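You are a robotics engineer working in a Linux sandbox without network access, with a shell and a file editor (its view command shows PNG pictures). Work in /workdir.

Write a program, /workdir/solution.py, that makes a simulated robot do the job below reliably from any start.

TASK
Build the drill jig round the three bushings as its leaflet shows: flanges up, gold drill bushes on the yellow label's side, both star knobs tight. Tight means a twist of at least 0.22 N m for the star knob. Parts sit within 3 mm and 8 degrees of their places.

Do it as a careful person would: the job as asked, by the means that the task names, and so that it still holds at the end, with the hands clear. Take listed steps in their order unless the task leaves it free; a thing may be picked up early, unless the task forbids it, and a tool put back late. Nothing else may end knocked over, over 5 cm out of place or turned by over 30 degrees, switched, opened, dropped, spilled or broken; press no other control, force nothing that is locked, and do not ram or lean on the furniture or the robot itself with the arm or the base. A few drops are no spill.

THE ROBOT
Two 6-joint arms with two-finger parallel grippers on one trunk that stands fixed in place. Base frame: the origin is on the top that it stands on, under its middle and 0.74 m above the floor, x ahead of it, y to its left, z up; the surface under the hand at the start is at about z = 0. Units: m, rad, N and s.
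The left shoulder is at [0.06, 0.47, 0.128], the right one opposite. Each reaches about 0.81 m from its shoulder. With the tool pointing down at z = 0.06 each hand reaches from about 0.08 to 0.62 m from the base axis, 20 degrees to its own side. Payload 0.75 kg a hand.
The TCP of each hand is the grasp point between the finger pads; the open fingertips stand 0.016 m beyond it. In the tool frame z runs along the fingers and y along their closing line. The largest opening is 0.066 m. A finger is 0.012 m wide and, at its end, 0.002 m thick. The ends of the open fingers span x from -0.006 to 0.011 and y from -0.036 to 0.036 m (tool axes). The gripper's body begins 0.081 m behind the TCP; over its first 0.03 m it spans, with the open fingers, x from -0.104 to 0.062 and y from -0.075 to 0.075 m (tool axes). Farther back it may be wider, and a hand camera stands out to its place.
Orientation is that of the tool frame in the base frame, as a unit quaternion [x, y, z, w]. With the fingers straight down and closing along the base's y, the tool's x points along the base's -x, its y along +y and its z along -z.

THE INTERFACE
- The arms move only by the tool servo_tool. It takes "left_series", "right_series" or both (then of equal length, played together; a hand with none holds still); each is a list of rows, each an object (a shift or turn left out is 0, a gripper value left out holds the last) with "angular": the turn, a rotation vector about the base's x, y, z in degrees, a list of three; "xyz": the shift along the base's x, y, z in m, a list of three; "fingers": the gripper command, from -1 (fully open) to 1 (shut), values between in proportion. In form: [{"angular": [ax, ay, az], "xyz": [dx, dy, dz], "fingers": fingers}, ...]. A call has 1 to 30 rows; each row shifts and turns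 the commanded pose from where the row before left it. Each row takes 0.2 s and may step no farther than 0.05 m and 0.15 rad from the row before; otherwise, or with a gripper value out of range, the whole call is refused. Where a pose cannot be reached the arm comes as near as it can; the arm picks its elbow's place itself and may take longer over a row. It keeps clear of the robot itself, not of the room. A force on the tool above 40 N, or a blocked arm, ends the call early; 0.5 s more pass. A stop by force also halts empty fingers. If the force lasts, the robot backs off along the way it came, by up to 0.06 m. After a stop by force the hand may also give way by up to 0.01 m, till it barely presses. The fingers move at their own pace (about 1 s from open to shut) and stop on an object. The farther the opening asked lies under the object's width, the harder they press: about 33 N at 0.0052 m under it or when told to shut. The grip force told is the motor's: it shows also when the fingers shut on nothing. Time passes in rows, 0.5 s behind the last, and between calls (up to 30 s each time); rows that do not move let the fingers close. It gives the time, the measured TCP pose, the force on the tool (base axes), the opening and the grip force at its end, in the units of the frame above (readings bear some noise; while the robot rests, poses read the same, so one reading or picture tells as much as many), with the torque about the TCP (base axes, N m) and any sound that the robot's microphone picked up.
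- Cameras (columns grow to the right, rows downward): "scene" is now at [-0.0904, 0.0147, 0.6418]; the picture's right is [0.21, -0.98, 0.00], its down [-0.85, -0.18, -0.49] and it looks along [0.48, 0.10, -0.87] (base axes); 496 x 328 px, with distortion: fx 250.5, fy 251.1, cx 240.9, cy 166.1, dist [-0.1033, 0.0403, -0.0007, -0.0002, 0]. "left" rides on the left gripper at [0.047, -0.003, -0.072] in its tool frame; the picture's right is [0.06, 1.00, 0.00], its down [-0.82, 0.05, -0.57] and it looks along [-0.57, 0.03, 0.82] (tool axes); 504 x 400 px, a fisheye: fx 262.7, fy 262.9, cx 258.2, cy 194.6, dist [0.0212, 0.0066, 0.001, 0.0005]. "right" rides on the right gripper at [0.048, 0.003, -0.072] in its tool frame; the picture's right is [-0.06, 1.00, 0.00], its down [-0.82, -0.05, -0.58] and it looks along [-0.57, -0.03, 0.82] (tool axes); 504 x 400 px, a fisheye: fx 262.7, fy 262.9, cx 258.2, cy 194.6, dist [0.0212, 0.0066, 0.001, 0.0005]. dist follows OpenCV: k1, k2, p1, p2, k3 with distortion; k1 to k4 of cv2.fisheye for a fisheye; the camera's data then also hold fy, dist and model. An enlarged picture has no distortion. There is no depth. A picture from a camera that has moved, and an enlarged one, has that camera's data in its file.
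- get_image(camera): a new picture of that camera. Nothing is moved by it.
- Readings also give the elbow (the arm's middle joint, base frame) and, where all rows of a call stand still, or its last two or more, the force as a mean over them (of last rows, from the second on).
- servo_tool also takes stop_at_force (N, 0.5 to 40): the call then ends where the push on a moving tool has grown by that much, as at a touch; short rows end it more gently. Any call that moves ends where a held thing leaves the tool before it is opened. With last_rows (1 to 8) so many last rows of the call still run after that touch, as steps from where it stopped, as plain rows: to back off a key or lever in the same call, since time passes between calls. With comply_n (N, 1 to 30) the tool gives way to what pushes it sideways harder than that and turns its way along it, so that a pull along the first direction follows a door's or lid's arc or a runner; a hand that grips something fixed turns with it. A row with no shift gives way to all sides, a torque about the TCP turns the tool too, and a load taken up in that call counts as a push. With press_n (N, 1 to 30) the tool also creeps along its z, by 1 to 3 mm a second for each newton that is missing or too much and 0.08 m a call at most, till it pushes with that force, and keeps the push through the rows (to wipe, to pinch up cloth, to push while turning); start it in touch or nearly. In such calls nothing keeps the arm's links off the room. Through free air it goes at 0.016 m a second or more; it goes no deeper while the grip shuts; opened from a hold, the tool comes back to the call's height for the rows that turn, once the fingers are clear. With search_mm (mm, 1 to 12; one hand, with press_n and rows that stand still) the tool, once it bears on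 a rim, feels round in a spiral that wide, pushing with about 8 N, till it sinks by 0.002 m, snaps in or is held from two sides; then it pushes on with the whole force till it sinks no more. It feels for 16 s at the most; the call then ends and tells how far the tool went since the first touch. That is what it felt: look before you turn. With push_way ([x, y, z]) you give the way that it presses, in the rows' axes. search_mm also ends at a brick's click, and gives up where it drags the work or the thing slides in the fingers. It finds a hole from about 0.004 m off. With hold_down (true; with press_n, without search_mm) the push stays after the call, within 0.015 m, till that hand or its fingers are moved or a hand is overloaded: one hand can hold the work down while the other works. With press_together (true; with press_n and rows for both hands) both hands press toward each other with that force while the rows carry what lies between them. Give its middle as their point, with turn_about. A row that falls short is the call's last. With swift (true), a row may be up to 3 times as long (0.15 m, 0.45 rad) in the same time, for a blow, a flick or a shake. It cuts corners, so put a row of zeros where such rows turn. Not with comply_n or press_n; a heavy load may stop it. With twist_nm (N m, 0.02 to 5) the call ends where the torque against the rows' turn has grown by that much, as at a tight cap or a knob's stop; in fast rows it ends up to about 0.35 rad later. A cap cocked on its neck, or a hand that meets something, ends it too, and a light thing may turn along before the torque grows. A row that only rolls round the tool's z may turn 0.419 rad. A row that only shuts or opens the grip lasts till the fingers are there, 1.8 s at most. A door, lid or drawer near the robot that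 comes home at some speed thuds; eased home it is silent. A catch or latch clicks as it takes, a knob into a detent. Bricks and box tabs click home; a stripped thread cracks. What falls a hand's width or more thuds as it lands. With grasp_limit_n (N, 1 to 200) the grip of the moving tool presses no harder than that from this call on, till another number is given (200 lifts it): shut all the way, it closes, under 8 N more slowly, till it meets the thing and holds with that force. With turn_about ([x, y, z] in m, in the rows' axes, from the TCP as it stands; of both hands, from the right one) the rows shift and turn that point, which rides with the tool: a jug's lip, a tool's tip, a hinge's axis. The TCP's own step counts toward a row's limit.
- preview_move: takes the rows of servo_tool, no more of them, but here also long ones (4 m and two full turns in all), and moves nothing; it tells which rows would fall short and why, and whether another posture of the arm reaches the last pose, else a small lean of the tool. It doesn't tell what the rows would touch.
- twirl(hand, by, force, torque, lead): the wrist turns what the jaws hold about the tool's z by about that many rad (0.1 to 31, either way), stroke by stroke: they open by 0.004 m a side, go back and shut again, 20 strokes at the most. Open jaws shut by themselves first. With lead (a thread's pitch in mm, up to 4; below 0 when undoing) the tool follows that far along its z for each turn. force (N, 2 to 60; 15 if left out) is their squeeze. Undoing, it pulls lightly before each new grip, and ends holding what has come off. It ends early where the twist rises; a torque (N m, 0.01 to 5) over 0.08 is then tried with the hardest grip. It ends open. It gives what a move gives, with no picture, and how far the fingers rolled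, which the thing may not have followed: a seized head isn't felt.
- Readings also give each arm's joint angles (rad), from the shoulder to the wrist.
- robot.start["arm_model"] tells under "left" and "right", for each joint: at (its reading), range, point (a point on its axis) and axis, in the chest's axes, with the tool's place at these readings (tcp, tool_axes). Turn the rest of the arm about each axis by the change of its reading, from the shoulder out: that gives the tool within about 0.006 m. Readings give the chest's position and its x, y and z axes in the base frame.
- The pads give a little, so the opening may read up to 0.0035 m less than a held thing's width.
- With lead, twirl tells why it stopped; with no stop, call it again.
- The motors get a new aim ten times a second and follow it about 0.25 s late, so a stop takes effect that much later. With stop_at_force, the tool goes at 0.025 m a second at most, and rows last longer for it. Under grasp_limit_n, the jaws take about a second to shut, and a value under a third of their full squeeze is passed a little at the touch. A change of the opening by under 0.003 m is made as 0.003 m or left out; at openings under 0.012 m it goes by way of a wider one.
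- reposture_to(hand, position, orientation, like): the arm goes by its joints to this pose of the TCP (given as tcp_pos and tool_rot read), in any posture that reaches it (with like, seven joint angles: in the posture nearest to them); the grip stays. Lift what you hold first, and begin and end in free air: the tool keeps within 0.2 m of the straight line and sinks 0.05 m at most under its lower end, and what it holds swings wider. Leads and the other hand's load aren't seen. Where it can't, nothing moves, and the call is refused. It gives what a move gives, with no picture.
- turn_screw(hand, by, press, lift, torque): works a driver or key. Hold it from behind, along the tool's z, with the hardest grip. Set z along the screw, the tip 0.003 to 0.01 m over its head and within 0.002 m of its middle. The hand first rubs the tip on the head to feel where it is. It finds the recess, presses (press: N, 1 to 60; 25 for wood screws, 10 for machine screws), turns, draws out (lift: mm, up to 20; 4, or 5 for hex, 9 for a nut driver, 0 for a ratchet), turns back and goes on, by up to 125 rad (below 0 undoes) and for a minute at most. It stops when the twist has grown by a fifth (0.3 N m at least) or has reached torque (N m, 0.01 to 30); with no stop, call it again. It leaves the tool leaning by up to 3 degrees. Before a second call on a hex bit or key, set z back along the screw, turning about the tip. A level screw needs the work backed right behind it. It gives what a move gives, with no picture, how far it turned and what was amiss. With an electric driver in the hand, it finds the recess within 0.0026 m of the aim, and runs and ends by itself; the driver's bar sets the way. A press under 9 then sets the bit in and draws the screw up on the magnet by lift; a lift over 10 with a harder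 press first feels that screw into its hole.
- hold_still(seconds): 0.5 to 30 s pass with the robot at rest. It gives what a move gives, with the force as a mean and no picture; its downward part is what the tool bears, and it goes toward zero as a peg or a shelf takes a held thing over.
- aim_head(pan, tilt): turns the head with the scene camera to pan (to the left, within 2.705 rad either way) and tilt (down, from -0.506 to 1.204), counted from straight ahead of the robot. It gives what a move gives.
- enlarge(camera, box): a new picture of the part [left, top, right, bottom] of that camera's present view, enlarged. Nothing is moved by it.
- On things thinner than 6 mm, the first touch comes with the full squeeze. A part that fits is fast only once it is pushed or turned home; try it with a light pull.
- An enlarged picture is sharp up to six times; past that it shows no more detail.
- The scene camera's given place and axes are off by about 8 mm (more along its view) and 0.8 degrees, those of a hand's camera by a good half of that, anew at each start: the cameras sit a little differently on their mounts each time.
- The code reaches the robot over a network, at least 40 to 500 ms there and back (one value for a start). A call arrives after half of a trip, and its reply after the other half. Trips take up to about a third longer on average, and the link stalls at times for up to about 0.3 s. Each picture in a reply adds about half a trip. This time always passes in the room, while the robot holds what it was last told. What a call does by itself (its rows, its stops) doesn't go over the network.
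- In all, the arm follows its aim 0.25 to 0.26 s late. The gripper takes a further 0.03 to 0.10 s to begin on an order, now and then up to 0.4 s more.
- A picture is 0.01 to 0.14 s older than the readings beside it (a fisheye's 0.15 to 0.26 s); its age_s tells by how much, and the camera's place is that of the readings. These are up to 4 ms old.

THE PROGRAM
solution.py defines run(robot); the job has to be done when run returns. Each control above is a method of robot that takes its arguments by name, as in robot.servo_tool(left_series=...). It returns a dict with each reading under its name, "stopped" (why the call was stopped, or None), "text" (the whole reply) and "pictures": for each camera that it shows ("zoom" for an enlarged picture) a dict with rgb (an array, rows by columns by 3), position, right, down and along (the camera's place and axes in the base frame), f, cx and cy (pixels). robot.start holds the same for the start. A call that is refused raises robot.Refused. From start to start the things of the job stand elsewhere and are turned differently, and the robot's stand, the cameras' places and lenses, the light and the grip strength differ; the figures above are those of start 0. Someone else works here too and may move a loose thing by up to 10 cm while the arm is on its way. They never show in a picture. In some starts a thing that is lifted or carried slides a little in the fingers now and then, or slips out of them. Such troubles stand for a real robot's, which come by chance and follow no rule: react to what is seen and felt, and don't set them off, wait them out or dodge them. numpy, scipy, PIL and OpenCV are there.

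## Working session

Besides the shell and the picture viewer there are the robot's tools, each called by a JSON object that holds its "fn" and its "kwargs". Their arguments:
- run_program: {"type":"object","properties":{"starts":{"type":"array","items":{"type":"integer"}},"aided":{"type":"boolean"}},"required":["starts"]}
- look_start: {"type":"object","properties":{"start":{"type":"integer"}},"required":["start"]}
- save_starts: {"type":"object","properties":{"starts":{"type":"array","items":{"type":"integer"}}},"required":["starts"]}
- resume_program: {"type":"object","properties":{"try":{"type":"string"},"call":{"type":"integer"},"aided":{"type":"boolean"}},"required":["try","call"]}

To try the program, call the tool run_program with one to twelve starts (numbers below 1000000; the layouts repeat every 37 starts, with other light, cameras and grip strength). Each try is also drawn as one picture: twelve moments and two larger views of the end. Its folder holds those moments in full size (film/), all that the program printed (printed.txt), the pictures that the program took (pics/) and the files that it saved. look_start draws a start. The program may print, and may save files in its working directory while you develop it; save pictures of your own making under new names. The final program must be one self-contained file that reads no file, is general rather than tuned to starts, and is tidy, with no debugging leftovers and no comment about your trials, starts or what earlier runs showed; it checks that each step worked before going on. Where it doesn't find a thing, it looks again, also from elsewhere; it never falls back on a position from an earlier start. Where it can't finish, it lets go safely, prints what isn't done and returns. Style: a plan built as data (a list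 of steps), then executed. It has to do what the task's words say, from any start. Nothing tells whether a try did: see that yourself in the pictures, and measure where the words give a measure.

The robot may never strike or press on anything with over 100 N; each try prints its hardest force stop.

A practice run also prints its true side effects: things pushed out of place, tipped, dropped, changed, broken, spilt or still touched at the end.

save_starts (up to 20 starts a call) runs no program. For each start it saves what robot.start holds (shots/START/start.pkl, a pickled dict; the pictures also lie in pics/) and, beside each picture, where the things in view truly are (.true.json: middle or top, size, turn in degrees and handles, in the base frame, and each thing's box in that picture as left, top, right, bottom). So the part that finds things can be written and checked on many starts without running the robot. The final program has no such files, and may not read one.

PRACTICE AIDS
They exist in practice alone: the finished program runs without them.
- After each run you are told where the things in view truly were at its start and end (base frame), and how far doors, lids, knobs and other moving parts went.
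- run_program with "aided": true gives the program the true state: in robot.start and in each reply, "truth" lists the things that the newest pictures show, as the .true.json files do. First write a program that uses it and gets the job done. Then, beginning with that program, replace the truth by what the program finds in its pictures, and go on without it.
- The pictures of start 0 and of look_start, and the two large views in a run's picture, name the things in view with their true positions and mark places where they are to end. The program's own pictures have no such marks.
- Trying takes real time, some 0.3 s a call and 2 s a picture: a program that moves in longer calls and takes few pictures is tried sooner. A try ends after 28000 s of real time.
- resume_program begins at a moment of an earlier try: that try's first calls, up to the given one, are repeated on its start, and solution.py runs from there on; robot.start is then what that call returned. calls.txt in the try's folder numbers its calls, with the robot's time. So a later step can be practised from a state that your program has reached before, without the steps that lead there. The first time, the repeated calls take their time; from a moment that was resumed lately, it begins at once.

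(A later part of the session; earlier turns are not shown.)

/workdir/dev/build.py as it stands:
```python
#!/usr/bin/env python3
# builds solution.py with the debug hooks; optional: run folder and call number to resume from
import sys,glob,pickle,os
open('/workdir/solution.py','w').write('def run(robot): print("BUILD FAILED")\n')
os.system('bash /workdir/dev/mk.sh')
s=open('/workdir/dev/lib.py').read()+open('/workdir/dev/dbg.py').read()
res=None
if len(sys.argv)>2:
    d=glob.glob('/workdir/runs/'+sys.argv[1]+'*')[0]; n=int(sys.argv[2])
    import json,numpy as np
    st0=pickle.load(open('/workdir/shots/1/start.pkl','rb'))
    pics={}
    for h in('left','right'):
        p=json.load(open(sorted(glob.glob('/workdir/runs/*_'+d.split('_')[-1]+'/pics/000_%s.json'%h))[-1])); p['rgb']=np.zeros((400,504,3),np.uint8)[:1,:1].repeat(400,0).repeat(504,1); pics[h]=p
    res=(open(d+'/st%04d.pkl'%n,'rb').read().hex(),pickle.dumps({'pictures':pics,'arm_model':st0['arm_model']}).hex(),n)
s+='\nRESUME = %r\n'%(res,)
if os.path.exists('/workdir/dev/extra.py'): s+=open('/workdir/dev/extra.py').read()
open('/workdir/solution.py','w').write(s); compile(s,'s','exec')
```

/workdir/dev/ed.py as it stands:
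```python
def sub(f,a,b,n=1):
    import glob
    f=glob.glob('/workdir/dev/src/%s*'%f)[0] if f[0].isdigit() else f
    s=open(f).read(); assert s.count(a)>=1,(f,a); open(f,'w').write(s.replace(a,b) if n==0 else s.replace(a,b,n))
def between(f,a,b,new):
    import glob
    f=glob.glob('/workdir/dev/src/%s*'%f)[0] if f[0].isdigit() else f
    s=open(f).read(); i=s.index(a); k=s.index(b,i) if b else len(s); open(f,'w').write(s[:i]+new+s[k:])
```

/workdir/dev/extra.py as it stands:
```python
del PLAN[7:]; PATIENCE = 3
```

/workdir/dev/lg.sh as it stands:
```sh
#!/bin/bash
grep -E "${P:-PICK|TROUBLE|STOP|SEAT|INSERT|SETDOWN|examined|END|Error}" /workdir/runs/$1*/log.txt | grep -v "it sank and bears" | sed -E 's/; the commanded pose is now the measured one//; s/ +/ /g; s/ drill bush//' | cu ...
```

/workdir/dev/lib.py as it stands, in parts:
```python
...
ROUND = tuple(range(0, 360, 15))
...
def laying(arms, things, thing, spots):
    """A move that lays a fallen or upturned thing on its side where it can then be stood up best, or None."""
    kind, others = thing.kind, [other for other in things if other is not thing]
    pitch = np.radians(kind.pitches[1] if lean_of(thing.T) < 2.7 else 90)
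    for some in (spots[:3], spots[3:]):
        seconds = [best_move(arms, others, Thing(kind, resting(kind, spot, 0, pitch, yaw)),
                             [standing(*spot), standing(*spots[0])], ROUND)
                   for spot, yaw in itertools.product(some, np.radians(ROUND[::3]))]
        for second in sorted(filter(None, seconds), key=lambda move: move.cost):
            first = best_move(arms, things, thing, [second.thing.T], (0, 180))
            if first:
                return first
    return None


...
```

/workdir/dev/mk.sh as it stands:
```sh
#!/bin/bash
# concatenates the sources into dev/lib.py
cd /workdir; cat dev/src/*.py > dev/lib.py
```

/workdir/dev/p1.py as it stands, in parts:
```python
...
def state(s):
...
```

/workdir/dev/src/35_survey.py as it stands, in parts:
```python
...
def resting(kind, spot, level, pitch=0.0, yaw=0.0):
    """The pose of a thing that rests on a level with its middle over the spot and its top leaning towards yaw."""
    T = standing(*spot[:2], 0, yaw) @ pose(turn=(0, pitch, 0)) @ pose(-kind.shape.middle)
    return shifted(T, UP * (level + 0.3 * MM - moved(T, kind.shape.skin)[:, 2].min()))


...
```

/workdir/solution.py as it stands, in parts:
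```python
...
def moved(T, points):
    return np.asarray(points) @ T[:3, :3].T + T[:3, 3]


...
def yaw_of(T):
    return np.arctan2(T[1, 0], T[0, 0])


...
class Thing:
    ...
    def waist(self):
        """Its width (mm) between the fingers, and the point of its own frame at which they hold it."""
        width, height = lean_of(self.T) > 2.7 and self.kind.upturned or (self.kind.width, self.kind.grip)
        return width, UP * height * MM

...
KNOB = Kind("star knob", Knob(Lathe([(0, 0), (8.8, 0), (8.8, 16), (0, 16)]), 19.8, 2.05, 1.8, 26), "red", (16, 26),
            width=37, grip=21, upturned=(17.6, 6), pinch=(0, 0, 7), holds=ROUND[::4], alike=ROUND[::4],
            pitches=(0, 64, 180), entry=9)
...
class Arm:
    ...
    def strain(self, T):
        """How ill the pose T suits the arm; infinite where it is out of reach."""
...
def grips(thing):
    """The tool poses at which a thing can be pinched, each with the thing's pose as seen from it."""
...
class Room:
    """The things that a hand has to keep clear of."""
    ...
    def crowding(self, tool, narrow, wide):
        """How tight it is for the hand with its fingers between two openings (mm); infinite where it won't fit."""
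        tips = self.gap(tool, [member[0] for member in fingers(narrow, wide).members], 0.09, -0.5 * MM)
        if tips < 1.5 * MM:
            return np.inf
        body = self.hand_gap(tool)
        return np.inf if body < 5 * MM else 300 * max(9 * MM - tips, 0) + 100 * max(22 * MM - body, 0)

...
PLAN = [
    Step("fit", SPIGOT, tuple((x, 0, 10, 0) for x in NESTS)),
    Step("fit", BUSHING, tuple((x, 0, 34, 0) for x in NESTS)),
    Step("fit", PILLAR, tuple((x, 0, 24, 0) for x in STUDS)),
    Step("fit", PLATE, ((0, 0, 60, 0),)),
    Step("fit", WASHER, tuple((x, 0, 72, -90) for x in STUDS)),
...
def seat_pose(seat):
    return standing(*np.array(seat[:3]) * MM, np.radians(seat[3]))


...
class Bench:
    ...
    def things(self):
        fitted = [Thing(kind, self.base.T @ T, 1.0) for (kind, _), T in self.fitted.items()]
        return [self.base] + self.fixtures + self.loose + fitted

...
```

```bash
cd /workdir/dev; rm extra.py; python3 build.py; tail -c 30 ../solution.py; cat > q1.py <<'EOF'
from p2 import *
j=state(1)
for st in PLAN[:5]:
    for seat in st.seats: j.fitted[st.kind,seat]=seat_pose(seat)
    j.loose=[t for t in j.loose if t.kind is not st.kind]
print([(t.kind.name,(t.middle*1e3).round()) for t in j.loose if t.kind is KNOB])
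th=[t for t in j.loose if t.kind is KNOB][0]; j.loose.remove(th)
spot=th.middle*[1,1,0]
for pitch in (64,90,180):
    t=Thing(KNOB,resting(KNOB,spot,0,np.radians(pitch),0.3),.7)
    print(pitch,'T',t.T[:3,3]*1e3,'middle',t.middle*1e3,'waist',t.waist, 'low', moved(t.T,KNOB.shape.cloud)[:,2].min())
    room=Room(j.things(),j.arms)
    for grip,hold in grips(t):
        c=room.crowding(grip,t.waist[0],t.waist[0]+16); s=min(a.strain(grip) for a in j.arms)
        if c<np.inf and s<np.inf: print('   ',(grip[:3,3]*1e3).round(),'tilt %.2f'%np.arccos(-grip[2,2]),'yaw %.0f'%np.degrees(yaw_of(grip)),'c %.1f s %.1f'%(c,s), 'axis in tool',hold[:3,2].round(2), (moved(hold,t.waist[1])*1e3).round())
EOF
python3 q1.py | head -90; grep -n "def resting" -A14 src/35_survey.py; grep -n "class Knob" -A40 src/20_shapes.py
```

```text
.time() - t0))

RESUME = None
[('star knob', array([ 442., -274.,   13.])), ('star knob', array([  15., -119.,   13.]))]
64 T [ 430.7921 -277.9352   10.6093] middle [ 441.9545 -274.4823   16.3081] waist (37, array([0.   , 0.   , 0.021])) low 0.001324726037514913
    [ 449. -272.   27.] tilt 0.00 yaw -163 c 0.0 s 0.0 axis in tool [-0.9   0.   -0.44] [0. 0. 7.]
    [ 447. -273.   27.] tilt 0.30 yaw -163 c 0.0 s 0.0 axis in tool [-0.99  0.   -0.15] [0. 0. 7.]
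    [ 446. -273.   26.] tilt 0.50 yaw -163 c 0.0 s 0.7 axis in tool [-1.    0.    0.05] [0. 0. 7.]
    [ 444. -274.   25.] tilt 0.82 yaw -163 c 0.1 s 1.0 axis in tool [-0.93  0.    0.36] [-0.  0.  7.]
    [ 444. -274.   24.] tilt 0.88 yaw -163 c 0.5 s 0.6 axis in tool [-0.91  0.    0.41] [-0.  0.  7.]
    [ 443. -274.   24.] tilt 0.94 yaw -163 c 1.9 s 0.3 axis in tool [-0.88  0.    0.47] [0. 0. 7.]
    [ 451. -272.   27.] tilt 0.30 yaw -163 c 0.0 s 0.0 axis in tool [-0.73  0.   -0.68] [-0.  0.  7.]
    [ 452. -271.   26.] tilt 0.50 yaw -163 c 0.0 s 0.0 axis in tool [-0.58  0.   -0.82] [-0.  0.  7.]
    [ 453. -271.   25.] tilt 0.65 yaw -163 c 0.0 s 0.0 axis in tool [-0.45  0.   -0.89] [0. 0. 7.]
    [ 453. -271.   25.] tilt 0.72 yaw -163 c 0.5 s 0.2 axis in tool [-0.39  0.   -0.92] [0. 0. 7.]
    [ 447. -273.   27.] tilt 0.30 yaw 17 c 0.0 s 0.3 axis in tool [ 0.99 -0.   -0.15] [-0. -0.  7.]
    [ 446. -273.   26.] tilt 0.50 yaw 17 c 0.0 s 0.7 axis in tool [ 1.   -0.    0.05] [ 0. -0.  7.]
90 T [ 429.5352 -278.3241   19.8   ] middle [ 441.9545 -274.4823   19.8   ] waist (37, array([0.   , 0.   , 0.021])) low 0.0010647058823529398
    [ 450. -272.   27.] tilt 0.00 yaw -163 c 0.0 s 0.0 axis in tool [-1.  0.  0.] [-0. -0.  7.]
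    [ 448. -273.   26.] tilt 0.30 yaw -163 c 0.0 s 0.0 axis in tool [-0.96  0.    0.3 ] [-0. -0.  7.]
    [ 446. -273.   26.] tilt 0.50 yaw -163 c 0.0 s 0.7 axis in tool [-0.88  0.    0.48] [-0. -0.  7.]
    [ 445. -274.   25.] tilt 0.82 yaw -163 c 0.1 s 1.0 axis in tool [-0.68  0.    0.73] [-0.  0.  7.]
    [ 444. -274.   24.] tilt 0.88 yaw -163 c 0.5 s 0.6 axis in tool [-0.64  0.    0.77] [ 0. -0.  7.]
    [ 444. -274.   24.] tilt 0.94 yaw -163 c 1.9 s 0.3 axis in tool [-0.59  0.    0.81] [-0.  0.  7.]
    [ 452. -272.   26.] tilt 0.30 yaw -163 c 0.0 s 0.0 axis in tool [-0.96  0.   -0.3 ] [0. 0. 7.]
    [ 453. -271.   26.] tilt 0.50 yaw -163 c 0.0 s 0.0 axis in tool [-0.88  0.   -0.48] [-0.  0.  7.]
    [ 454. -271.   25.] tilt 0.65 yaw -163 c 0.0 s 0.0 axis in tool [-0.8   0.   -0.61] [ 0. -0.  7.]
    [ 454. -271.   25.] tilt 0.72 yaw -163 c 0.5 s 0.2 axis in tool [-0.75  0.   -0.66] [0. 0. 7.]
    [ 448. -273.   26.] tilt 0.30 yaw 17 c 0.0 s 0.3 axis in tool [ 0.96 -0.    0.3 ] [-0.  0.  7.]
    [ 446. -273.   26.] tilt 0.50 yaw 17 c 0.0 s 0.7 axis in tool [ 0.88 -0.    0.48] [-0.  0.  7.]
180 T [ 441.9545 -274.4823   26.    ] middle [ 441.9545 -274.4823   13.    ] waist (17.6, array([0.   , 0.   , 0.006])) low 0.0002999999999999982
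    [ 440. -275.   27.] tilt 0.30 yaw 17 c 0.0 s 0.3 axis in tool [-0.3   0.    0.96] [0. 0. 7.]
    [ 439. -275.   26.] tilt 0.50 yaw 17 c 0.0 s 0.7 axis in tool [-0.48  0.    0.88] [-0.  0.  7.]
    [ 442. -274.   27.] tilt 0.00 yaw 77 c 0.0 s 0.0 axis in tool [0. 0. 1.] [0. 0. 7.]
    [ 442. -272.   27.] tilt 0.30 yaw 77 c 0.0 s 0.0 axis in tool [0.3  0.   0.96] [ 0. -0.  7.]
    [ 443. -271.   26.] tilt 0.50 yaw 77 c 0.0 s 0.0 axis in tool [0.48 0.   0.88] [-0.  0.  7.]
    [ 443. -270.   26.] tilt 0.65 yaw 77 c 1.0 s 0.0 axis in tool [0.61 0.   0.8 ] [-0. -0.  7.]
    [ 441. -276.   27.] tilt 0.30 yaw 77 c 0.0 s 0.0 axis in tool [-0.3   0.    0.96] [-0.  0.  7.]
    [ 441. -278.   26.] tilt 0.50 yaw 77 c 0.0 s 0.0 axis in tool [-0.48  0.    0.88] [ 0. -0.  7.]
    [ 441. -279.   26.] tilt 0.65 yaw 77 c 0.0 s 0.0 axis in tool [-0.61  0.    0.8 ] [-0. -0.  7.]
    [ 441. -279.   25.] tilt 0.72 yaw 77 c 0.4 s 0.0 axis in tool [-0.66  0.    0.75] [ 0. -0.  7.]
    [ 442. -274.   27.] tilt 0.00 yaw 137 c 0.0 s 0.0 axis in tool [0. 0. 1.] [0. 0. 7.]
    [ 440. -273.   27.] tilt 0.30 yaw 137 c 0.0 s 0.0 axis in tool [0.3  0.   0.96] [0. 0. 7.]
    [ 439. -272.   26.] tilt 0.50 yaw 137 c 0.0 s 0.0 axis in tool [0.48 0.   0.88] [0. 0. 7.]
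    [ 439. -272.   26.] tilt 0.65 yaw 137 c 0.1 s 0.0 axis in tool [0.61 0.   0.8 ] [-0.  0.  7.]
    [ 438. -271.   25.] tilt 0.75 yaw 137 c 1.1 s 0.0 axis in tool [0.68 0.   0.73] [0. 0. 7.]
    [ 438. -271.   25.] tilt 0.82 yaw 137 c 1.7 s 0.0 axis in tool [0.73 0.   0.68] [-0.  0.  7.]
    [ 443. -276.   27.] tilt 0.30 yaw 137 c 0.0 s 0.0 axis in tool [-0.3   0.    0.96] [0. 0. 7.]
    [ 444. -277.   26.] tilt 0.50 yaw 137 c 0.0 s 0.0 axis in tool [-0.48  0.    0.88] [-0. -0.  7.]
    [ 445. -277.   26.] tilt 0.65 yaw 137 c 0.0 s 0.0 axis in tool [-0.61  0.    0.8 ] [0. 0. 7.]
    [ 445. -278.   25.] tilt 0.72 yaw 137 c 0.4 s 0.0 axis in tool [-0.66  0.    0.75] [-0.  0.  7.]
    [ 442. -274.   27.] tilt 0.00 yaw -163 c 0.0 s 0.0 axis in tool [0. 0. 1.] [0. 0. 7.]
    [ 440. -275.   27.] tilt 0.30 yaw -163 c 0.0 s 0.0 axis in tool [0.3  0.   0.96] [-0.  0.  7.]
    [ 439. -275.   26.] tilt 0.50 yaw -163 c 0.0 s 0.7 axis in tool [0.48 0.   0.88] [-0.  0.  7.]
    [ 437. -276.   25.] tilt 0.82 yaw -163 c 0.1 s 1.0 axis in tool [0.73 0.   0.68] [-0.  0.  7.]
    [ 437. -276.   24.] tilt 0.88 yaw -163 c 0.7 s 0.5 axis in tool [0.77 0.   0.64] [-0.  0.  7.]
    [ 437. -276.   24.] tilt 0.94 yaw -163 c 1.9 s 0.3 axis in tool [0.81 0.   0.59] [0. 0. 7.]
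    [ 444. -274.   27.] tilt 0.30 yaw -163 c 0.0 s 0.0 axis in tool [-0.3   0.    0.96] [-0.  0.  7.]
    [ 445. -273.   26.] tilt 0.50 yaw -163 c 0.0 s 0.0 axis in tool [-0.48  0.    0.88] [0. 0. 7.]
    [ 446. -273.   26.] tilt 0.65 yaw -163 c 0.0 s 0.0 axis in tool [-0.61  0.    0.8 ] [0. 0. 7.]
    [ 446. -273.   25.] tilt 0.72 yaw -163 c 0.4 s 0.2 axis in tool [-0.66  0.    0.75] [0. 0. 7.]
    [ 442. -274.   27.] tilt 0.00 yaw -103 c 0.0 s 0.0 axis in tool [ 0. -0.  1.] [ 0. -0.  7.]
    [ 441. -276.   27.] tilt 0.30 yaw -103 c 0.0 s 0.0 axis in tool [ 0.3  -0.    0.96] [-0. -0.  7.]
    [ 441. -278.   26.] tilt 0.50 yaw -103 c 0.0 s 0.0 axis in tool [ 0.48 -0.    0.88] [-0. -0.  7.]
    [ 441. -279.   26.] tilt 0.65 yaw -103 c 0.0 s 0.0 axis in tool [ 0.61 -0.    0.8 ] [0. 0. 7.]
    [ 441. -279.   25.] tilt 0.75 yaw -103 c 0.0 s 0.0 axis in tool [ 0.68 -0.    0.73] [ 0. -0.  7.]
    [ 441. -279.   25.] tilt 0.82 yaw -103 c 0.0 s 0.0 axis in tool [ 0.73 -0.    0.68] [-0.  0.  7.]
    [ 441. -280.   24.] tilt 0.88 yaw -103 c 0.4 s 0.0 axis in tool [ 0.77 -0.    0.64] [-0. -0.  7.]
    [ 441. -280.   24.] tilt 0.94 yaw -103 c 1.0 s 0.0 axis in tool [ 0.81 -0.    0.59] [-0.  0.  7.]
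    [ 442. -272.   27.] tilt 0.30 yaw -103 c 0.3 s 0.0 axis in tool [-0.3  -0.    0.96] [ 0. -0.  7.]
    [ 442. -274.   27.] tilt 0.00 yaw -43 c 0.0 s 0.0 axis in tool [ 0. -0.  1.] [ 0. -0.  7.]
    [ 443. -276.   27.] tilt 0.30 yaw -43 c 0.0 s 0.0 axis in tool [ 0.3  -0.    0.96] [-0. -0.  7.]
    [ 444. -277.   26.] tilt 0.50 yaw -43 c 0.0 s 0.0 axis in tool [ 0.48 -0.    0.88] [0. 0. 7.]
    [ 445. -277.   26.] tilt 0.65 yaw -43 c 0.0 s 0.0 axis in tool [ 0.61 -0.    0.8 ] [ 0. -0.  7.]
    [ 445. -278.   25.] tilt 0.75 yaw -43 c 0.0 s 0.0 axis in tool [ 0.68 -0.    0.73] [-0. -0.  7.]
    [ 446. -278.   25.] tilt 0.82 yaw -43 c 0.0 s 0.0 axis in tool [ 0.73 -0.    0.68] [-0.  0.  7.]
    [ 446. -278.   24.] tilt 0.88 yaw -43 c 0.4 s 0.0 axis in tool [ 0.77 -0.    0.64] [-0. -0.  7.]
    [ 446. -278.   24.] tilt 0.94 yaw -43 c 1.0 s 0.0 axis in tool [ 0.81 -0.    0.59] [-0. -0.  7.]
    [ 440. -273.   27.] tilt 0.30 yaw -43 c 0.0 s 0.0 axis in tool [-0.3  -0.    0.96] [-0.  0.  7.]
    [ 439. -272.   26.] tilt 0.50 yaw -43 c 0.0 s 0.0 axis in tool [-0.48 -0.    0.88] [ 0. -0.  7.]
    [ 439. -272.   26.] tilt 0.65 yaw -43 c 0.3 s 0.0 axis in tool [-0.61 -0.    0.8 ] [-0.  0.  7.]
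    [ 439. -271.   25.] tilt 0.72 yaw -43 c 0.9 s 0.0 axis in tool [-0.66 -0.    0.75] [-0. -0.  7.]
82:def resting(kind, spot, level, pitch=0.0, yaw=0.0):
83-    """The pose of a thing that rests on a level with its middle over the spot and its top leaning towards yaw."""
84-    T = standing(*spot[:2], 0, yaw) @ pose(turn=(0, pitch, 0)) @ pose(-kind.shape.middle)
85-    return shifted(T, UP * (level + 0.3 * MM - moved(T, kind.shape.skin)[:, 2].min()))
86-
87-
88-def level_under(spot, things):
89-    """The height of the highest slab under a spot, or of the bench."""
90-    slabs = [(SOLE if thing.kind is BASE else thing.kind.shape, thing.T) for thing in things
91-             if thing.kind in (BASE, RACK, PLATE)]
92-    return max([T[2, 3] + slab.height for slab, T in slabs
93-                if (np.abs(moved(inverse(T), spot)[:2]) < slab.half).all()], default=0.0)
94-
95-
96-def attitudes(kind):
118:class Knob(Shape):
119-    """A six-lobed star, with one lobe towards +x, on a round hub."""
120-
121-    def __init__(self, hub, radius, wave, bevel, height):
122-        self.hub, self.radius, self.wave = hub, radius * MM, wave * MM
123-        self.bevel, self.height = bevel * MM, height * MM
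124-        self.low = np.array([-self.radius, -self.radius, 0])
125-        self.high = np.array([self.radius, self.radius, self.height])
126-
127-    def rim(self, angle):
128-        return self.radius - self.wave * (1 - np.cos(6 * angle))
129-
130-    def inside(self, points):
131-        x, y, z = np.moveaxis(points, -1, 0)
132-        gap = self.rim(np.arctan2(y, x)) - np.hypot(x, y)
133-        star = ((np.minimum(gap, self.height - z) > 0.2 * MM) & (z > self.hub.height + 0.2 * MM)
134-                & (gap + self.height - z > self.bevel + 0.3 * MM))
135-        return star | self.hub.inside(points)
136-
137-    def edges(self, eye, step):
138-        a = np.linspace(0, 2 * np.pi, int(7 * self.radius / step), endpoint=False)
139-        curves = [self.hub.edges(eye, step)]
140-        for inset, z in ((0, self.hub.height), (0, self.height - self.bevel), (self.bevel, self.height)):
141-            r = self.rim(a) - inset
142-            points = np.c_[r * np.cos(a), r * np.sin(a), np.full(len(a), z)]
143-            curves.append((points, unit(np.roll(points, -1, 0) - np.roll(points, 1, 0))))
144-        return joined(curves)
145-
146-
147-class Slab(Shape):
148-    """A flat bar along x with rounded corners, holes (x, y, radius) and a label; sizes in mm."""
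149-
150-    def __init__(self, size, corner, bevel, holes, chamfer, label=()):
151-        self.half = np.array(size[:2]) * MM / 2
152-        self.height, self.corner, self.bevel = size[2] * MM, corner * MM, bevel * MM
153-        self.holes, self.chamfer = np.array(holes) * MM, chamfer * MM
154-        self.label = [np.array([x * MM, y * MM, self.height]) for x, y in label]
155-        self.low, self.high = np.r_[-self.half, 0], np.r_[self.half, self.height]
156-
157-    def inside(self, points):
158-        rim = norm(np.maximum(np.abs(points[..., :2]) - self.half + self.corner, 0)) - self.corner
```

```bash
cd /workdir/dev; cat > e.py <<'EOF'
from ed import *
sub('50', '''[second.thing.T], (0, 180))''', '''[second.thing.T], (0, 180) if kind.alike is ROUND else kind.alike)''')
EOF
python3 e.py; bash mk.sh; (time timeout 550 python3 p2.py KNOB 180 6) 2>&1 | tail -12 & (timeout 550 python3 p2.py KNOB 64 10; timeout 200 python3 p2.py KNOB 90 10) 2>&1 | tail; wait
```

```text
star knob 180 bad 0 of 6 set-downs [0 0 6]

real	1m57.192s
user	1m56.403s
sys	0m0.109s
   6 12 [529. -78.] 60s no star knob can be reached
star knob 64 bad 1 of 10 set-downs [0 9]
   6 12 [529. -78.] 56s no star knob can be reached
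star knob 90 bad 1 of 10 set-downs [0 5 4]
```

```bash
cd /workdir/dev; (timeout 280 python3 p2.py BUSHING 69 10; timeout 280 python3 p2.py BUSHING 180 10) 2>&1 | tail -12 & (timeout 190 python3 p2.py GOLD 90 10; timeout 190 python3 p2.py GOLD 180 10; timeout 190 python3 p2.py SPIGOT 180 10) 2>&1 | tail -20; wait; grep -nE "STATE|TROUBLE" /workdir/runs/035_start17/log.txt | sed -n '12,24p' | cut -c1-100
```

```text
bushing 69 bad 0 of 10 set-downs [0 9 1]
bushing 180 bad 0 of 10 set-downs [ 0  0 10]
337:[315] STATE
364:[341] STATE
392:[366] STATE
404:[377] TROUBLE the right arm was stopped in row 6 (right hand): the held thing left the tool; the
412:[391] STATE
413:[391] TROUBLE no star knob can be reached
420:[402] STATE
426:[406] TROUBLE the star knob is not where it was
437:[423] STATE
438:[423] TROUBLE no star knob can be reached
448:[438] STATE
449:[438] TROUBLE no star knob can be reached
459:[453] STATE
```

```bash
cd /workdir/dev; echo 'del PLAN[6:]; PATIENCE = 7' > extra.py; python3 build.py 035_start17 391; tail -c 60 ../solution.py; (python3 p2.py GOLD 90 10; python3 p2.py GOLD 180 8; python3 p2.py SPIGOT 180 8) > p2.txt 2>&1 &
```

```text
fff2e48e8a71e65657575752e', 391)
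del PLAN[6:]; PATIENCE = 7
```

{"fn": "resume_program", "kwargs": {"try": "035_start17", "call": 391}}

```text
start 17: the program ran to its end; ended at 825 s after 75 calls; force stops 0; side effects: none; picture: runs/039_start17/film.png
truly, at the start (base frame, m): jig base middle [0.342, -0.148, 0.045], turned 94.0 degrees; locating spigot middle [0.197, -0.271, 0.022], turned 9.0 degrees; undrilled bushing middle [0.368, 0.082, 0.013], turned 54.0 degrees; gold drill bush middle [0.188, -0.454, 0.011], turned -114.0 degrees; black drill bush middle [0.486, -0.192, 0.011], turned 56.0 degrees; locating spigot middle [0.199, -0.523, 0.022], turned -144.0 degrees; undrilled bushing middle [0.446, -0.029, 0.013], turned 124.0 degrees; gold drill bush middle [0.154, -0.327, 0.011], turned -139.0 degrees; black drill bush middle [0.199, -0.105, 0.023], turned 133.0 degrees; locating spigot middle [0.43, -0.15, 0.022], turned -13.0 degrees; undrilled bushing middle [0.054, 0.295, 0.013], turned -146.0 degrees; gold drill bush middle [0.189, -0.408, 0.011], turned 42.0 degrees; black drill bush middle [0.41, -0.393, 0.011], turned -149.0 degrees; bush plate middle [0.177, -0.099, 0.006], turned -80.0 degrees; spacer pillar middle [0.385, 0.152, 0.018], turned 163.0 degrees; slotted washer middle [0.217, 0.079, 0.005], turned -59.0 degrees
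truly, at the end (base frame, m): jig base middle [0.342, -0.148, 0.045], turned 94.0 degrees; locating spigot middle [0.338, -0.086, 0.032], turned 16.0 degrees; undrilled bushing middle [0.342, -0.148, 0.047], turned 14.0 degrees; gold drill bush middle [0.188, -0.454, 0.011], turned -114.0 degrees; undrilled bushing middle [0.346, -0.21, 0.047], turned 157.0 degrees; gold drill bush middle [0.154, -0.327, 0.011], turned -139.0 degrees; black drill bush middle [0.1, -0.198, 0.011], turned 148.0 degrees; undrilled bushing middle [0.338, -0.085, 0.047], turned -20.0 degrees; gold drill bush middle [0.189, -0.408, 0.011], turned 42.0 degrees; black drill bush middle [0.41, -0.393, 0.011], turned -149.0 degrees; bush plate middle [0.342, -0.148, 0.067], turned -86.0 degrees; slotted washer middle [0.35, -0.263, 0.077], turned 93.0 degrees; spacer pillar middle [0.35, -0.262, 0.042], turned -159.0 degrees; slotted washer middle [0.334, -0.033, 0.077], turned 93.0 degrees; star knob middle [0.35, -0.263, 0.101], turned -175.0 degrees; star knob middle [0.334, -0.033, 0.101], turned -56.0 degrees
fitted 13 tight 0 real 142 s
```

```bash
cd /workdir/dev; P="PICK|TROUBLE|STOP|SEAT|INSERT|SETDOWN|examined|END|Error|release|hold|spread" ./lg.sh 039_start17; cat p2.txt
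```

```text
[391] PICK t=0 right star knob at [ 480. -407. 13.] pitch 180 lean -0.72 yaw -79 -> [ 180. -113. 20.] cost 4.49 open 34
[392] spread 50.0 -> 50.0 0.1
[396] examined star knob [ 481. -408. 17.] 180 0.69 -> 0.78
[397] spread 33.6 -> 34.0 0.1
[400] spread 0.0 -> 16.8 20.7
[401] SETDOWN
[404] hold [ 0.04 -0.11 8.58] axis [-35.42 1.67] 
[408] release at [ 48.32 157.45 22.02] tilt [57.15 -4.06] yaw 85.5 F [-2. -2. 10.]
[409] spread 28.8 -> 28.7 0.1
[411] PICK t=706 left star knob at [180. -99. 20.] pitch 90 lean -0.65 yaw -90 -> [160. -80. 0.] cost 5.26 open 53
[412] spread 53.0 -> 52.9 0.0
[418] examined star knob [ 178. -102. 24.] 90 0.69 -> 0.52
[421] spread 0.0 -> 36.0 20.8
[422] SETDOWN
[426] hold [0.46 0.06 6.26] axis [-44.87 -0.63] 
[429] release at [ 80.32 175.89 0.9 ] tilt [0.22 0.08] yaw -154.0 F [0. 0. 4.]
[430] spread 48.0 -> 48.1 0.0
[432] PICK t=756 right star knob at [160. -81. 13.] pitch 0 lean 0.00 yaw 180 -> [333. -34. 81.] cost 0.23 open 53
[433] spread 53.0 -> 52.9 0.1
[440] examined star knob [158. -83. 13.] 0 0.69 -> 0.87
[443] spread 0.0 -> 36.0 20.7
[448] hold [1.18 0.19 6.73] axis [-0.4 0.28] 
[457] INSERT True [115. 0. 81.] at [115.72 -0.07 87.33] tilt [ 0.02 -0.9 ] yaw 120.3 F [-3. -8. 6.]
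[457] release at [115.72 -0.07 87.33] tilt [ 0.02 -0.9 ] yaw 120.3 F [-3. -8. 6.]
[458] spread 48.0 -> 48.1 0.1
[462] SEAT star knob 0.76 [-0.3 -0.03 6.49] 0.2
[463] spread 66.0 -> 66.0 0.0
[464] spread 66.0 -> 66.0 0.2
[466] END fitted 13 real 142 s
gold drill bush 90 bad 0 of 10 set-downs [0 5 5]
```

```bash
cd /workdir/dev; rm extra.py; python3 build.py; tail -c 30 ../solution.py; cat p2.txt
```

```text
.time() - t0))

RESUME = None
gold drill bush 90 bad 0 of 10 set-downs [0 5 5]
```

{"fn": "run_program", "kwargs": {"starts": [46,2,5,10,13,14]}}

```text
start 46: the program ran to its end; ended at 1354 s after 767 calls; force stops 0; side effects: none; picture: runs/040_start46/film.png
truly, at the start (base frame, m): jig base middle [0.407, -0.148, 0.045], turned -97.0 degrees; locating spigot middle [0.164, -0.178, 0.022], turned 15.0 degrees; undrilled bushing middle [0.383, 0.212, 0.013], turned 112.0 degrees; gold drill bush middle [0.49, -0.463, 0.011], turned 133.0 degrees; black drill bush middle [0.279, -0.141, 0.011], turned 89.0 degrees; locating spigot middle [0.498, -0.335, 0.022], turned -41.0 degrees; undrilled bushing middle [0.212, 0.105, 0.013], turned 36.0 degrees; gold drill bush middle [0.139, -0.354, 0.011], turned 56.0 degrees; black drill bush middle [0.364, -0.489, 0.011], turned 84.0 degrees; locating spigot middle [0.453, -0.391, 0.022], turned -29.0 degrees; undrilled bushing middle [0.197, 0.319, 0.013], turned 13.0 degrees; gold drill bush middle [0.375, -0.537, 0.011], turned -35.0 degrees; black drill bush middle [0.166, -0.235, 0.007], turned 80.0 degrees; bush plate middle [0.225, -0.12, 0.006], turned -90.0 degrees; spacer pillar middle [0.289, -0.032, 0.018], turned -7.0 degrees; slotted washer middle [0.145, 0.02, 0.005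], turned -164.0 degrees
truly, at the end (base frame, m): jig base middle [0.407, -0.148, 0.045], turned -97.0 degrees; locating spigot middle [0.415, -0.086, 0.032], turned -22.0 degrees; undrilled bushing middle [0.407, -0.148, 0.047], turned 31.0 degrees; gold drill bush middle [0.389, -0.146, 0.072], turned -159.0 degrees; black drill bush middle [0.432, -0.089, 0.072], turned 36.0 degrees; locating spigot middle [0.407, -0.148, 0.032], turned -19.0 degrees; undrilled bushing middle [0.414, -0.086, 0.047], turned -107.0 degrees; gold drill bush middle [0.382, -0.207, 0.072], turned 63.0 degrees; black drill bush middle [0.417, -0.212, 0.072], turned -149.0 degrees; locating spigot middle [0.399, -0.21, 0.032], turned 53.0 degrees; gold drill bush middle [0.397, -0.084, 0.072], turned -42.0 degrees; black drill bush middle [0.425, -0.15, 0.072], turned -117.0 degrees; bush plate middle [0.407, -0.148, 0.066], turned -97.0 degrees; spacer pillar middle [0.393, -0.262, 0.042], turned 2.0 degrees; slotted washer middle [0.393, -0.263, 0.077], turned -98.0 degrees; spacer pillar middle [0.421, -0.034, 0.042], turned 44.0 degrees
fitted 19 tight 2 real 1493 s

start 2: the program ran to its end; ended at 1421 s after 790 calls; force stops 0; side effects: none; picture: runs/040_start2/film.png
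truly, at the start (base frame, m): jig base middle [0.335, -0.12, 0.045], turned -90.0 degrees; locating spigot middle [0.062, -0.236, 0.022], turned -147.0 degrees; undrilled bushing middle [0.439, 0.099, 0.013], turned -153.0 degrees; gold drill bush middle [0.253, -0.489, 0.011], turned 117.0 degrees; black drill bush middle [0.491, -0.474, 0.011], turned 179.0 degrees; locating spigot middle [0.151, -0.204, 0.022], turned 31.0 degrees; undrilled bushing middle [0.453, -0.071, 0.013], turned -111.0 degrees; gold drill bush middle [0.137, -0.256, 0.011], turned -144.0 degrees; black drill bush middle [0.494, -0.399, 0.011], turned -129.0 degrees; locating spigot middle [0.501, -0.244, 0.022], turned -140.0 degrees; undrilled bushing middle [0.119, 0.245, 0.013], turned 71.0 degrees; gold drill bush middle [0.403, -0.503, 0.011], turned 155.0 degrees; bush plate middle [0.23, -0.102, 0.006], turned -92.0 degrees; spacer pillar middle [0.435, -0.247, 0.018], turned -21.0 degrees; slotted washer middle [0.203, 0.246, 0.005], turned 60.0 degrees; spacer pillar middle [0.139, 0.102, 0.018], turned -67.0 degrees
truly, at the end (base frame, m): jig base middle [0.335, -0.12, 0.045], turned -90.0 degrees; gold drill bush middle [0.317, -0.058, 0.072], turned 134.0 degrees; black drill bush middle [0.353, -0.12, 0.072], turned -107.0 degrees; undrilled bushing middle [0.335, -0.058, 0.047], turned -97.0 degrees; gold drill bush middle [0.317, -0.181, 0.072], turned -174.0 degrees; black drill bush middle [0.353, -0.058, 0.072], turned -127.0 degrees; gold drill bush middle [0.317, -0.119, 0.072], turned -116.0 degrees; black drill bush middle [0.353, -0.182, 0.072], turned 48.0 degrees; bush plate middle [0.335, -0.12, 0.066], turned -90.0 degrees; slotted washer middle [0.336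, -0.234, 0.077], turned -91.0 degrees; spacer pillar middle [0.335, -0.235, 0.042], turned 144.0 degrees; slotted washer middle [0.337, -0.004, 0.077], turned -89.0 degrees; star knob middle [0.335, -0.235, 0.094], turned -150.0 degrees; star knob middle [0.335, -0.005, 0.094], turned -89.0 degrees; bush block middle [0.295, -0.4, 0.011], turned -90.0 degrees; vee block middle [0.645, 0.405, 0.023], turned -97.0 degrees
Trying again: the fingers met something at the star knob.
fitted 19 tight 2 real 1572 s

start 5: the program ran to its end; ended at 1369 s after 742 calls; force stops 0; side effects: none; picture: runs/040_start5/film.png
truly, at the start (base frame, m): jig base middle [0.335, -0.02, 0.045], turned -90.0 degrees; locating spigot middle [0.078, -0.12, 0.022], turned 74.0 degrees; undrilled bushing middle [0.457, 0.036, 0.013], turned 101.0 degrees; gold drill bush middle [0.285, -0.448, 0.011], turned 26.0 degrees; black drill bush middle [0.421, -0.353, 0.011], turned -19.0 degrees; locating spigot middle [0.441, -0.1, 0.022], turned -43.0 degrees; undrilled bushing middle [0.206, 0.387, 0.013], turned -57.0 degrees; gold drill bush middle [0.46, -0.314, 0.011], turned 105.0 degrees; black drill bush middle [0.422, -0.263, 0.011], turned 42.0 degrees; locating spigot middle [0.056, -0.291, 0.022], turned 53.0 degrees; undrilled bushing middle [0.186, 0.166, 0.013], turned -12.0 degrees; gold drill bush middle [0.175, -0.113, 0.011], turned -161.0 degrees; black drill bush middle [0.415, -0.056, 0.011], turned -176.0 degrees; bush plate middle [0.245, -0.061, 0.006], turned -90.0 degrees; spacer pillar middle [0.088, 0.267, 0.018], turned 151.0 degrees; slotted washer middle [0.074, 0.158, 0.005], turned 175.0 degrees
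truly, at the end (base frame, m): jig base middle [0.335, -0.02, 0.045], turned -90.0 degrees; gold drill bush middle [0.317, -0.02, 0.072], turned 41.0 degrees; black drill bush middle [0.353, 0.042, 0.072], turned 41.0 degrees; gold drill bush middle [0.317, 0.042, 0.072], turned 73.0 degrees; black drill bush middle [0.353, -0.082, 0.072], turned 131.0 degrees; undrilled bushing middle [0.335, 0.042, 0.047], turned -12.0 degrees; gold drill bush middle [0.317, -0.082, 0.072], turned 176.0 degrees; black drill bush middle [0.353, -0.02, 0.072], turned -175.0 degrees; bush plate middle [0.335, -0.02, 0.066], turned -90.0 degrees; slotted washer middle [0.335, 0.095, 0.077], turned -91.0 degrees; spacer pillar middle [0.335, -0.135, 0.042], turned 109.0 degrees; slotted washer middle [0.335, -0.135, 0.077], turned -89.0 degrees; star knob middle [0.335, 0.095, 0.094], turned -89.0 degrees; star knob middle [0.335, -0.135, 0.094], turned -89.0 degrees; bush block middle [0.295, -0.3, 0.011], turned -90.0 degrees; vee block middle [0.63, 0.42, 0.023], turned -80.0 degrees
fitted 19 tight 2 real 1529 s

start 10: the program ran to its end; ended at 894 s after 420 calls; force stops 0; side effects: none; picture: runs/040_start10/film.png
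truly, at the start (base frame, m): jig base middle [0.335, 0.08, 0.045], turned -90.0 degrees; locating spigot middle [0.429, -0.319, 0.022], turned 2.0 degrees; undrilled bushing middle [0.466, 0.178, 0.013], turned -170.0 degrees; gold drill bush middle [0.379, -0.343, 0.011], turned -96.0 degrees; black drill bush middle [0.246, 0.268, 0.023], turned -112.0 degrees; locating spigot middle [0.225, -0.029, 0.022], turned -74.0 degrees; undrilled bushing middle [0.37, 0.29, 0.013], turned -54.0 degrees; gold drill bush middle [0.462, -0.24, 0.011], turned 158.0 degrees; black drill bush middle [0.466, 0.032, 0.011], turned 5.0 degrees; locating spigot middle [0.487, -0.072, 0.022], turned 129.0 degrees; undrilled bushing middle [0.272, 0.564, 0.013], turned -86.0 degrees; gold drill bush middle [0.211, -0.273, 0.011], turned -5.0 degrees; black drill bush middle [0.143, -0.031, 0.011], turned 162.0 degrees; bush plate middle [0.229, 0.154, 0.006], turned -86.0 degrees; spacer pillar middle [0.033, 0.299, 0.018], turned -179.0 degrees; slotted washer middle [0.121, 0.103, 0.005], turned 156.0 degrees
truly, at the end (base frame, m): jig base middle [0.335, 0.08, 0.045], turned -90.0 degrees; locating spigot middle [0.335, 0.08, 0.032], turned 61.0 degrees; undrilled bushing middle [0.466, 0.178, 0.013], turned -170.0 degrees; gold drill bush middle [0.379, -0.343, 0.011], turned -96.0 degrees; black drill bush middle [0.246, 0.268, 0.023], turned -112.0 degrees; locating spigot middle [0.482, 0.434, 0.012], turned -131.0 degrees; undrilled bushing middle [0.37, 0.29, 0.013], turned -54.0 degrees; gold drill bush middle [0.462, -0.24, 0.011], turned 158.0 degrees; black drill bush middle [0.466, 0.032, 0.011], turned 5.0 degrees; locating spigot middle [0.335, 0.018, 0.032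], turned 100.0 degrees; undrilled bushing middle [0.272, 0.564, 0.013], turned -86.0 degrees; gold drill bush middle [0.211, -0.273, 0.011], turned -5.0 degrees; black drill bush middle [0.143, -0.031, 0.011], turned 162.0 degrees; bush plate middle [0.229, 0.154, 0.006], turned -86.0 degrees; spacer pillar middle [0.033, 0.299, 0.018], turned -179.0 degrees; slotted washer middle [0.121, 0.103, 0.005], turned 156.0 degrees
Trying again: the fingers missed the spigot.
Trying again: the fingers missed the spigot.
Trying again: the fingers missed the spigot.
Trying again: the fingers met something at the spigot.
Trying again: the fingers missed the spigot.
Trying again: the fingers met something at the spigot.
Trying again: the fingers missed the spigot.
Trying again: the fingers met something at the spigot.
Trying again: the fingers met something at the spigot.
Not done: fit spigot (1 of 3).
Not done: fit bushing (3 of 3).
Not done: fit pillar (2 of 2).
Not done: fit plate (1 of 1).
Not done: fit washer (2 of 2).
Not done: fit star knob (2 of 2).
Not done: tighten star knob (2 of 2).
Not done: fit gold drill bush (3 of 3).
Not done: fit black drill bush (3 of 3).
fitted 2 tight 0 real 1148 s

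start 13: the program ran to its end; ended at 2681 s after 1484 calls; force stops 0; side effects: none; picture: runs/040_start13/film.png
truly, at the start (base frame, m): jig base middle [0.335, 0.08, 0.045], turned -90.0 degrees; locating spigot middle [0.44, -0.199, 0.022], turned -12.0 degrees; undrilled bushing middle [0.482, 0.434, 0.013], turned -156.0 degrees; gold drill bush middle [0.157, 0.108, 0.011], turned -91.0 degrees; black drill bush middle [0.43, -0.013, 0.011], turned 179.0 degrees; locating spigot middle [0.191, -0.277, 0.022], turned 15.0 degrees; undrilled bushing middle [0.147, 0.311, 0.013], turned 72.0 degrees; gold drill bush middle [0.429, -0.265, 0.011], turned 81.0 degrees; black drill bush middle [0.299, -0.343, 0.011], turned -10.0 degrees; locating spigot middle [0.389, -0.092, 0.022], turned 36.0 degrees; undrilled bushing middle [0.547, 0.299, 0.013], turned -155.0 degrees; gold drill bush middle [0.176, -0.015, 0.011], turned -90.0 degrees; black drill bush middle [0.23, -0.089, 0.011], turned -149.0 degrees; bush plate middle [0.23, 0.157, 0.006], turned -85.0 degrees; spacer pillar middle [0.283, 0.463, 0.018], turned -35.0 degrees; slotted washer middle [0.137, 0.093, 0.005], turned -45.0 degrees
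truly, at the end (base frame, m): jig base middle [0.335, 0.08, 0.045], turned -90.0 degrees; undrilled bushing middle [0.335, 0.017, 0.047], turned -111.0 degrees; gold drill bush middle [0.317, 0.018, 0.072], turned 14.0 degrees; black drill bush middle [0.353, 0.142, 0.072], turned 62.0 degrees; undrilled bushing middle [0.335, 0.079, 0.047], turned 57.0 degrees; gold drill bush middle [0.317, 0.08, 0.072], turned 112.0 degrees; black drill bush middle [0.347, 0.033, 0.08], turned -4.0 degrees; gold drill bush middle [0.317, 0.142, 0.072], turned -73.0 degrees; black drill bush middle [0.35, 0.009, 0.08], turned 87.0 degrees; bush plate middle [0.335, 0.08, 0.066], turned -90.0 degrees; slotted washer middle [0.336, -0.035, 0.077], turned -91.0 degrees; spacer pillar middle [0.335, -0.035, 0.042], turned 125.0 degrees; slotted washer middle [0.335, 0.195, 0.077], turned -88.0 degrees; star knob middle [0.335, -0.035, 0.094], turned -27.0 degrees; star knob middle [0.335, 0.195, 0.094], turned 93.0 degrees; bush block middle [0.295, -0.2, 0.011], turned -90.0 degrees
Trying again: the pillar is not where it was.
Trying again: the black drill bush did not go home.
Trying again: the black drill bush did not go home.
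Trying again: the black drill bush was not seen in its seat.
Trying again: the black drill bush was not seen in the fingers.
Trying again: the black drill bush was not seen in its seat.
Trying again: the black drill bush is not where it was.
Trying again: no black drill bush was found.
Trying again: the right arm was stopped in row 11 (right hand): the arm was blocked (upper arm on something outside); the commanded pose is now the measured one.
Trying again: the right arm was stopped in row 11 (right hand): the arm was blocked (upper arm on something outside); the commanded pose is now the measured one.
Trying again: the left arm was stopped in row 1 (right hand): the arm was blocked (upper arm on something outside); the commanded pose is now the measured one.
Trying again: the black drill bush is not where it was.
Trying again: the right arm was stopped in row 6 (right hand): the arm was blocked (upper arm on something outside); the commanded pose is now the measured one.
Not done: fit black drill bush (2 of 3).
fitted 17 tight 2 real 2818 s

start 14: the program ran to its end; ended at 1215 s after 708 calls; force stops 0; side effects: none; picture: runs/040_start14/film.png
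truly, at the start (base frame, m): jig base middle [0.335, -0.02, 0.045], turned -90.0 degrees; locating spigot middle [0.052, -0.081, 0.022], turned 24.0 degrees; undrilled bushing middle [0.293, 0.431, 0.013], turned -134.0 degrees; gold drill bush middle [0.414, -0.246, 0.011], turned -111.0 degrees; black drill bush middle [0.183, -0.082, 0.011], turned -93.0 degrees; locating spigot middle [0.072, -0.187, 0.022], turned 12.0 degrees; undrilled bushing middle [0.412, 0.204, 0.013], turned 169.0 degrees; gold drill bush middle [0.408, -0.402, 0.011], turned 23.0 degrees; black drill bush middle [0.35, -0.41, 0.011], turned -10.0 degrees; locating spigot middle [0.423, -0.135, 0.022], turned -179.0 degrees; undrilled bushing middle [0.484, 0.285, 0.013], turned -169.0 degrees; gold drill bush middle [0.262, -0.168, 0.011], turned -99.0 degrees; black drill bush middle [0.448, -0.23, 0.011], turned -38.0 degrees; bush plate middle [0.262, 0.286, 0.006], turned 177.0 degrees; spacer pillar middle [0.217, -0.024, 0.018], turned -54.0 degrees; slotted washer middle [0.086, 0.003, 0.005], turned -99.0 degrees
truly, at the end (base frame, m): jig base middle [0.335, -0.02, 0.045], turned -90.0 degrees; undrilled bushing middle [0.336, 0.042, 0.047], turned 151.0 degrees; gold drill bush middle [0.317, -0.02, 0.072], turned -124.0 degrees; black drill bush middle [0.353, -0.082, 0.072], turned -49.0 degrees; gold drill bush middle [0.317, 0.042, 0.072], turned -6.0 degrees; black drill bush middle [0.354, 0.042, 0.072], turned 54.0 degrees; gold drill bush middle [0.317, -0.081, 0.072], turned -38.0 degrees; black drill bush middle [0.353, -0.02, 0.072], turned 53.0 degrees; bush plate middle [0.335, -0.02, 0.066], turned -90.0 degrees; spacer pillar middle [0.335, -0.135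, 0.042], turned -69.0 degrees; slotted washer middle [0.335, -0.134, 0.077], turned -91.0 degrees; slotted washer middle [0.336, 0.095, 0.077], turned -90.0 degrees; star knob middle [0.335, 0.095, 0.094], turned 33.0 degrees; star knob middle [0.335, -0.135, 0.094], turned 33.0 degrees; bush block middle [0.295, -0.3, 0.011], turned -90.0 degrees; vee block middle [0.63, 0.42, 0.023], turned -80.0 degrees
fitted 19 tight 2 real 1355 s
```

```bash
cd /workdir/dev; cat p2.txt; ps aux | grep p2.py | head -3; N=70 ./lg.sh 040_start10
```

```text
gold drill bush 90 bad 0 of 10 set-downs [0 5 5]
gold drill bush 180 bad 0 of 8 set-downs [0 0 8]
spigot 180 bad 0 of 8 set-downs [0 0 8]
agent     8428  0.0  0.0   4320  2696 ?        S    23:37   0:00 grep p2.py
[49] PICK t=75 left spigot at [229. -28. 22.] pitch 0 lean 0.00 yaw 75 -> [339. 143. 10.] cost 0.35 open 32
[56] examined spigot [233. -33. 23.] 0 0.70 -> 0.87
[62] TROUBLE the fingers missed the spigot
[77] PICK t=136 left spigot at [232. -29. 22.] pitch 0 lean 0.00 yaw 105 -> [339. 143. 10.] cost 0.36 open 32
[82] examined spigot [236. -31. 22.] 0 0.71 -> 0.84
[86] TROUBLE the fingers missed the spigot
[101] PICK t=192 left spigot at [234. -28. 22.] pitch 0 lean 0.00 yaw 45 -> [339. 143. 10.] cost 0.37 open 32
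[106] examined spigot [236. -34. 23.] 0 0.72 -> 0.93
[110] TROUBLE the fingers missed the spigot
[125] PICK t=252 right spigot at [490. -73. 22.] pitch 0 lean 0.25 yaw -135 -> [340. 19. 10.] cost 0.92 open 32
[130] examined spigot [491. -72. 22.] 0 0.65 -> 0.80
[153] INSERT True [62. 0. 10.] at [60.9 1.1 10.15] tilt [-0.02 -1.06] yaw 105.1 F [-2. -3. 2.]
[159] SEAT spigot 0.80 [-0.62 0.47 -0.52] -0.1
[159] PICK t=324 right spigot at [ 434. -321. 22.] pitch 0 lean 0.50 yaw -180 -> [339. 81. 10.] cost 2.04 open 32
[164] examined spigot [ 435. -317. 24.] 0 0.62 -> 0.71
[180] INSERT True [ 0. 0. 10.] at [-0.17 0.31 9.75] tilt [-0.24 -0.49] yaw 150.5 F [-1. -1. 5.]
[185] SEAT spigot 0.76 [-0.76 0.04 -0.78] -0.1
[185] PICK t=361 left spigot at [184. 20. 12.] pitch 103 lean -0.00 yaw 133 -> [480. 461. 17.] cost 0.59 open 32
[192] examined spigot [189. 18. 12.] 103 0.57 -> 0.67
[199] SETDOWN
[209] PICK t=426 left spigot at [481. 439. 12.] pitch 103 lean -0.72 yaw 90 -> [480. 440. 0.] cost 6.77 open 32
[214] examined spigot [476. 442. 9.] 103 0.57 -> 0.76
[217] TROUBLE the fingers met something at the spigot
[236] examined spigot [472. 443. 11.] 103 0.49 -> 0.70
[237] examined spigot [625. 537. 21.] 0 0.39 -> 0.00
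[238] examined spigot [619. 535. 22.] 180 0.32 -> 0.00
[239] examined spigot [429. 353. 18.] 180 0.31 -> 0.00
[239] PICK t=488 left spigot at [472. 443. 11.] pitch 103 lean 0.94 yaw -84 -> [480. 440. 0.] cost 7.32 open 32
[244] examined spigot [469. 445. 12.] 103 0.70 -> 0.79
[250] TROUBLE the fingers missed the spigot
[269] examined spigot [471. 442. 10.] 103 0.52 -> 0.69
[270] examined spigot [626. 537. 18.] 0 0.41 -> 0.00
[271] examined spigot [623. 535. 17.] 180 0.35 -> 0.00
[271] PICK t=558 left spigot at [471. 442. 10.] pitch 103 lean -0.72 yaw 96 -> [480. 440. 0.] cost 8.37 open 32
[276] examined spigot [475. 442. 9.] 103 0.69 -> 0.77
[279] TROUBLE the fingers met something at the spigot
[294] PICK t=592 left spigot at [471. 435. 12.] pitch 103 lean 0.94 yaw -84 -> [480. 440. 0.] cost 8.58 open 32
[299] examined spigot [469. 442. 12.] 103 0.52 -> 0.45
[305] TROUBLE the fingers missed the spigot
[324] examined spigot [465. 442. 11.] 103 0.47 -> 0.67
[325] examined spigot [627. 538. 18.] 0 0.36 -> 0.00
[325] PICK t=686 left spigot at [465. 442. 11.] pitch 103 lean 0.00 yaw 103 -> [405. 425. 17.] cost 0.20 open 32
[330] examined spigot [467. 439. 11.] 103 0.67 -> 0.61
[337] SETDOWN
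[346] PICK t=742 left spigot at [419. 441. 12.] pitch 103 lean -0.72 yaw -135 -> [480. 440. 0.] cost 6.80 open 32
[351] examined spigot [418. 439. 8.] 103 0.67 -> 0.83
[354] TROUBLE the fingers met something at the spigot
[369] PICK t=770 left spigot at [421. 432. 12.] pitch 103 lean -0.72 yaw -135 -> [480. 440. 0.] cost 8.34 open 32
[374] examined spigot [418. 439. 8.] 103 0.62 -> 0.83
[377] TROUBLE the fingers met something at the spigot
[392] PICK t=822 left spigot at [421. 432. 12.] pitch 103 lean 0.00 yaw -135 -> [480. 419. 17.] cost 0.10 open 32
[397] examined spigot [419. 441. 10.] 103 0.61 -> 0.71
[404] SETDOWN
[420] END fitted 2 real 1148 s
```

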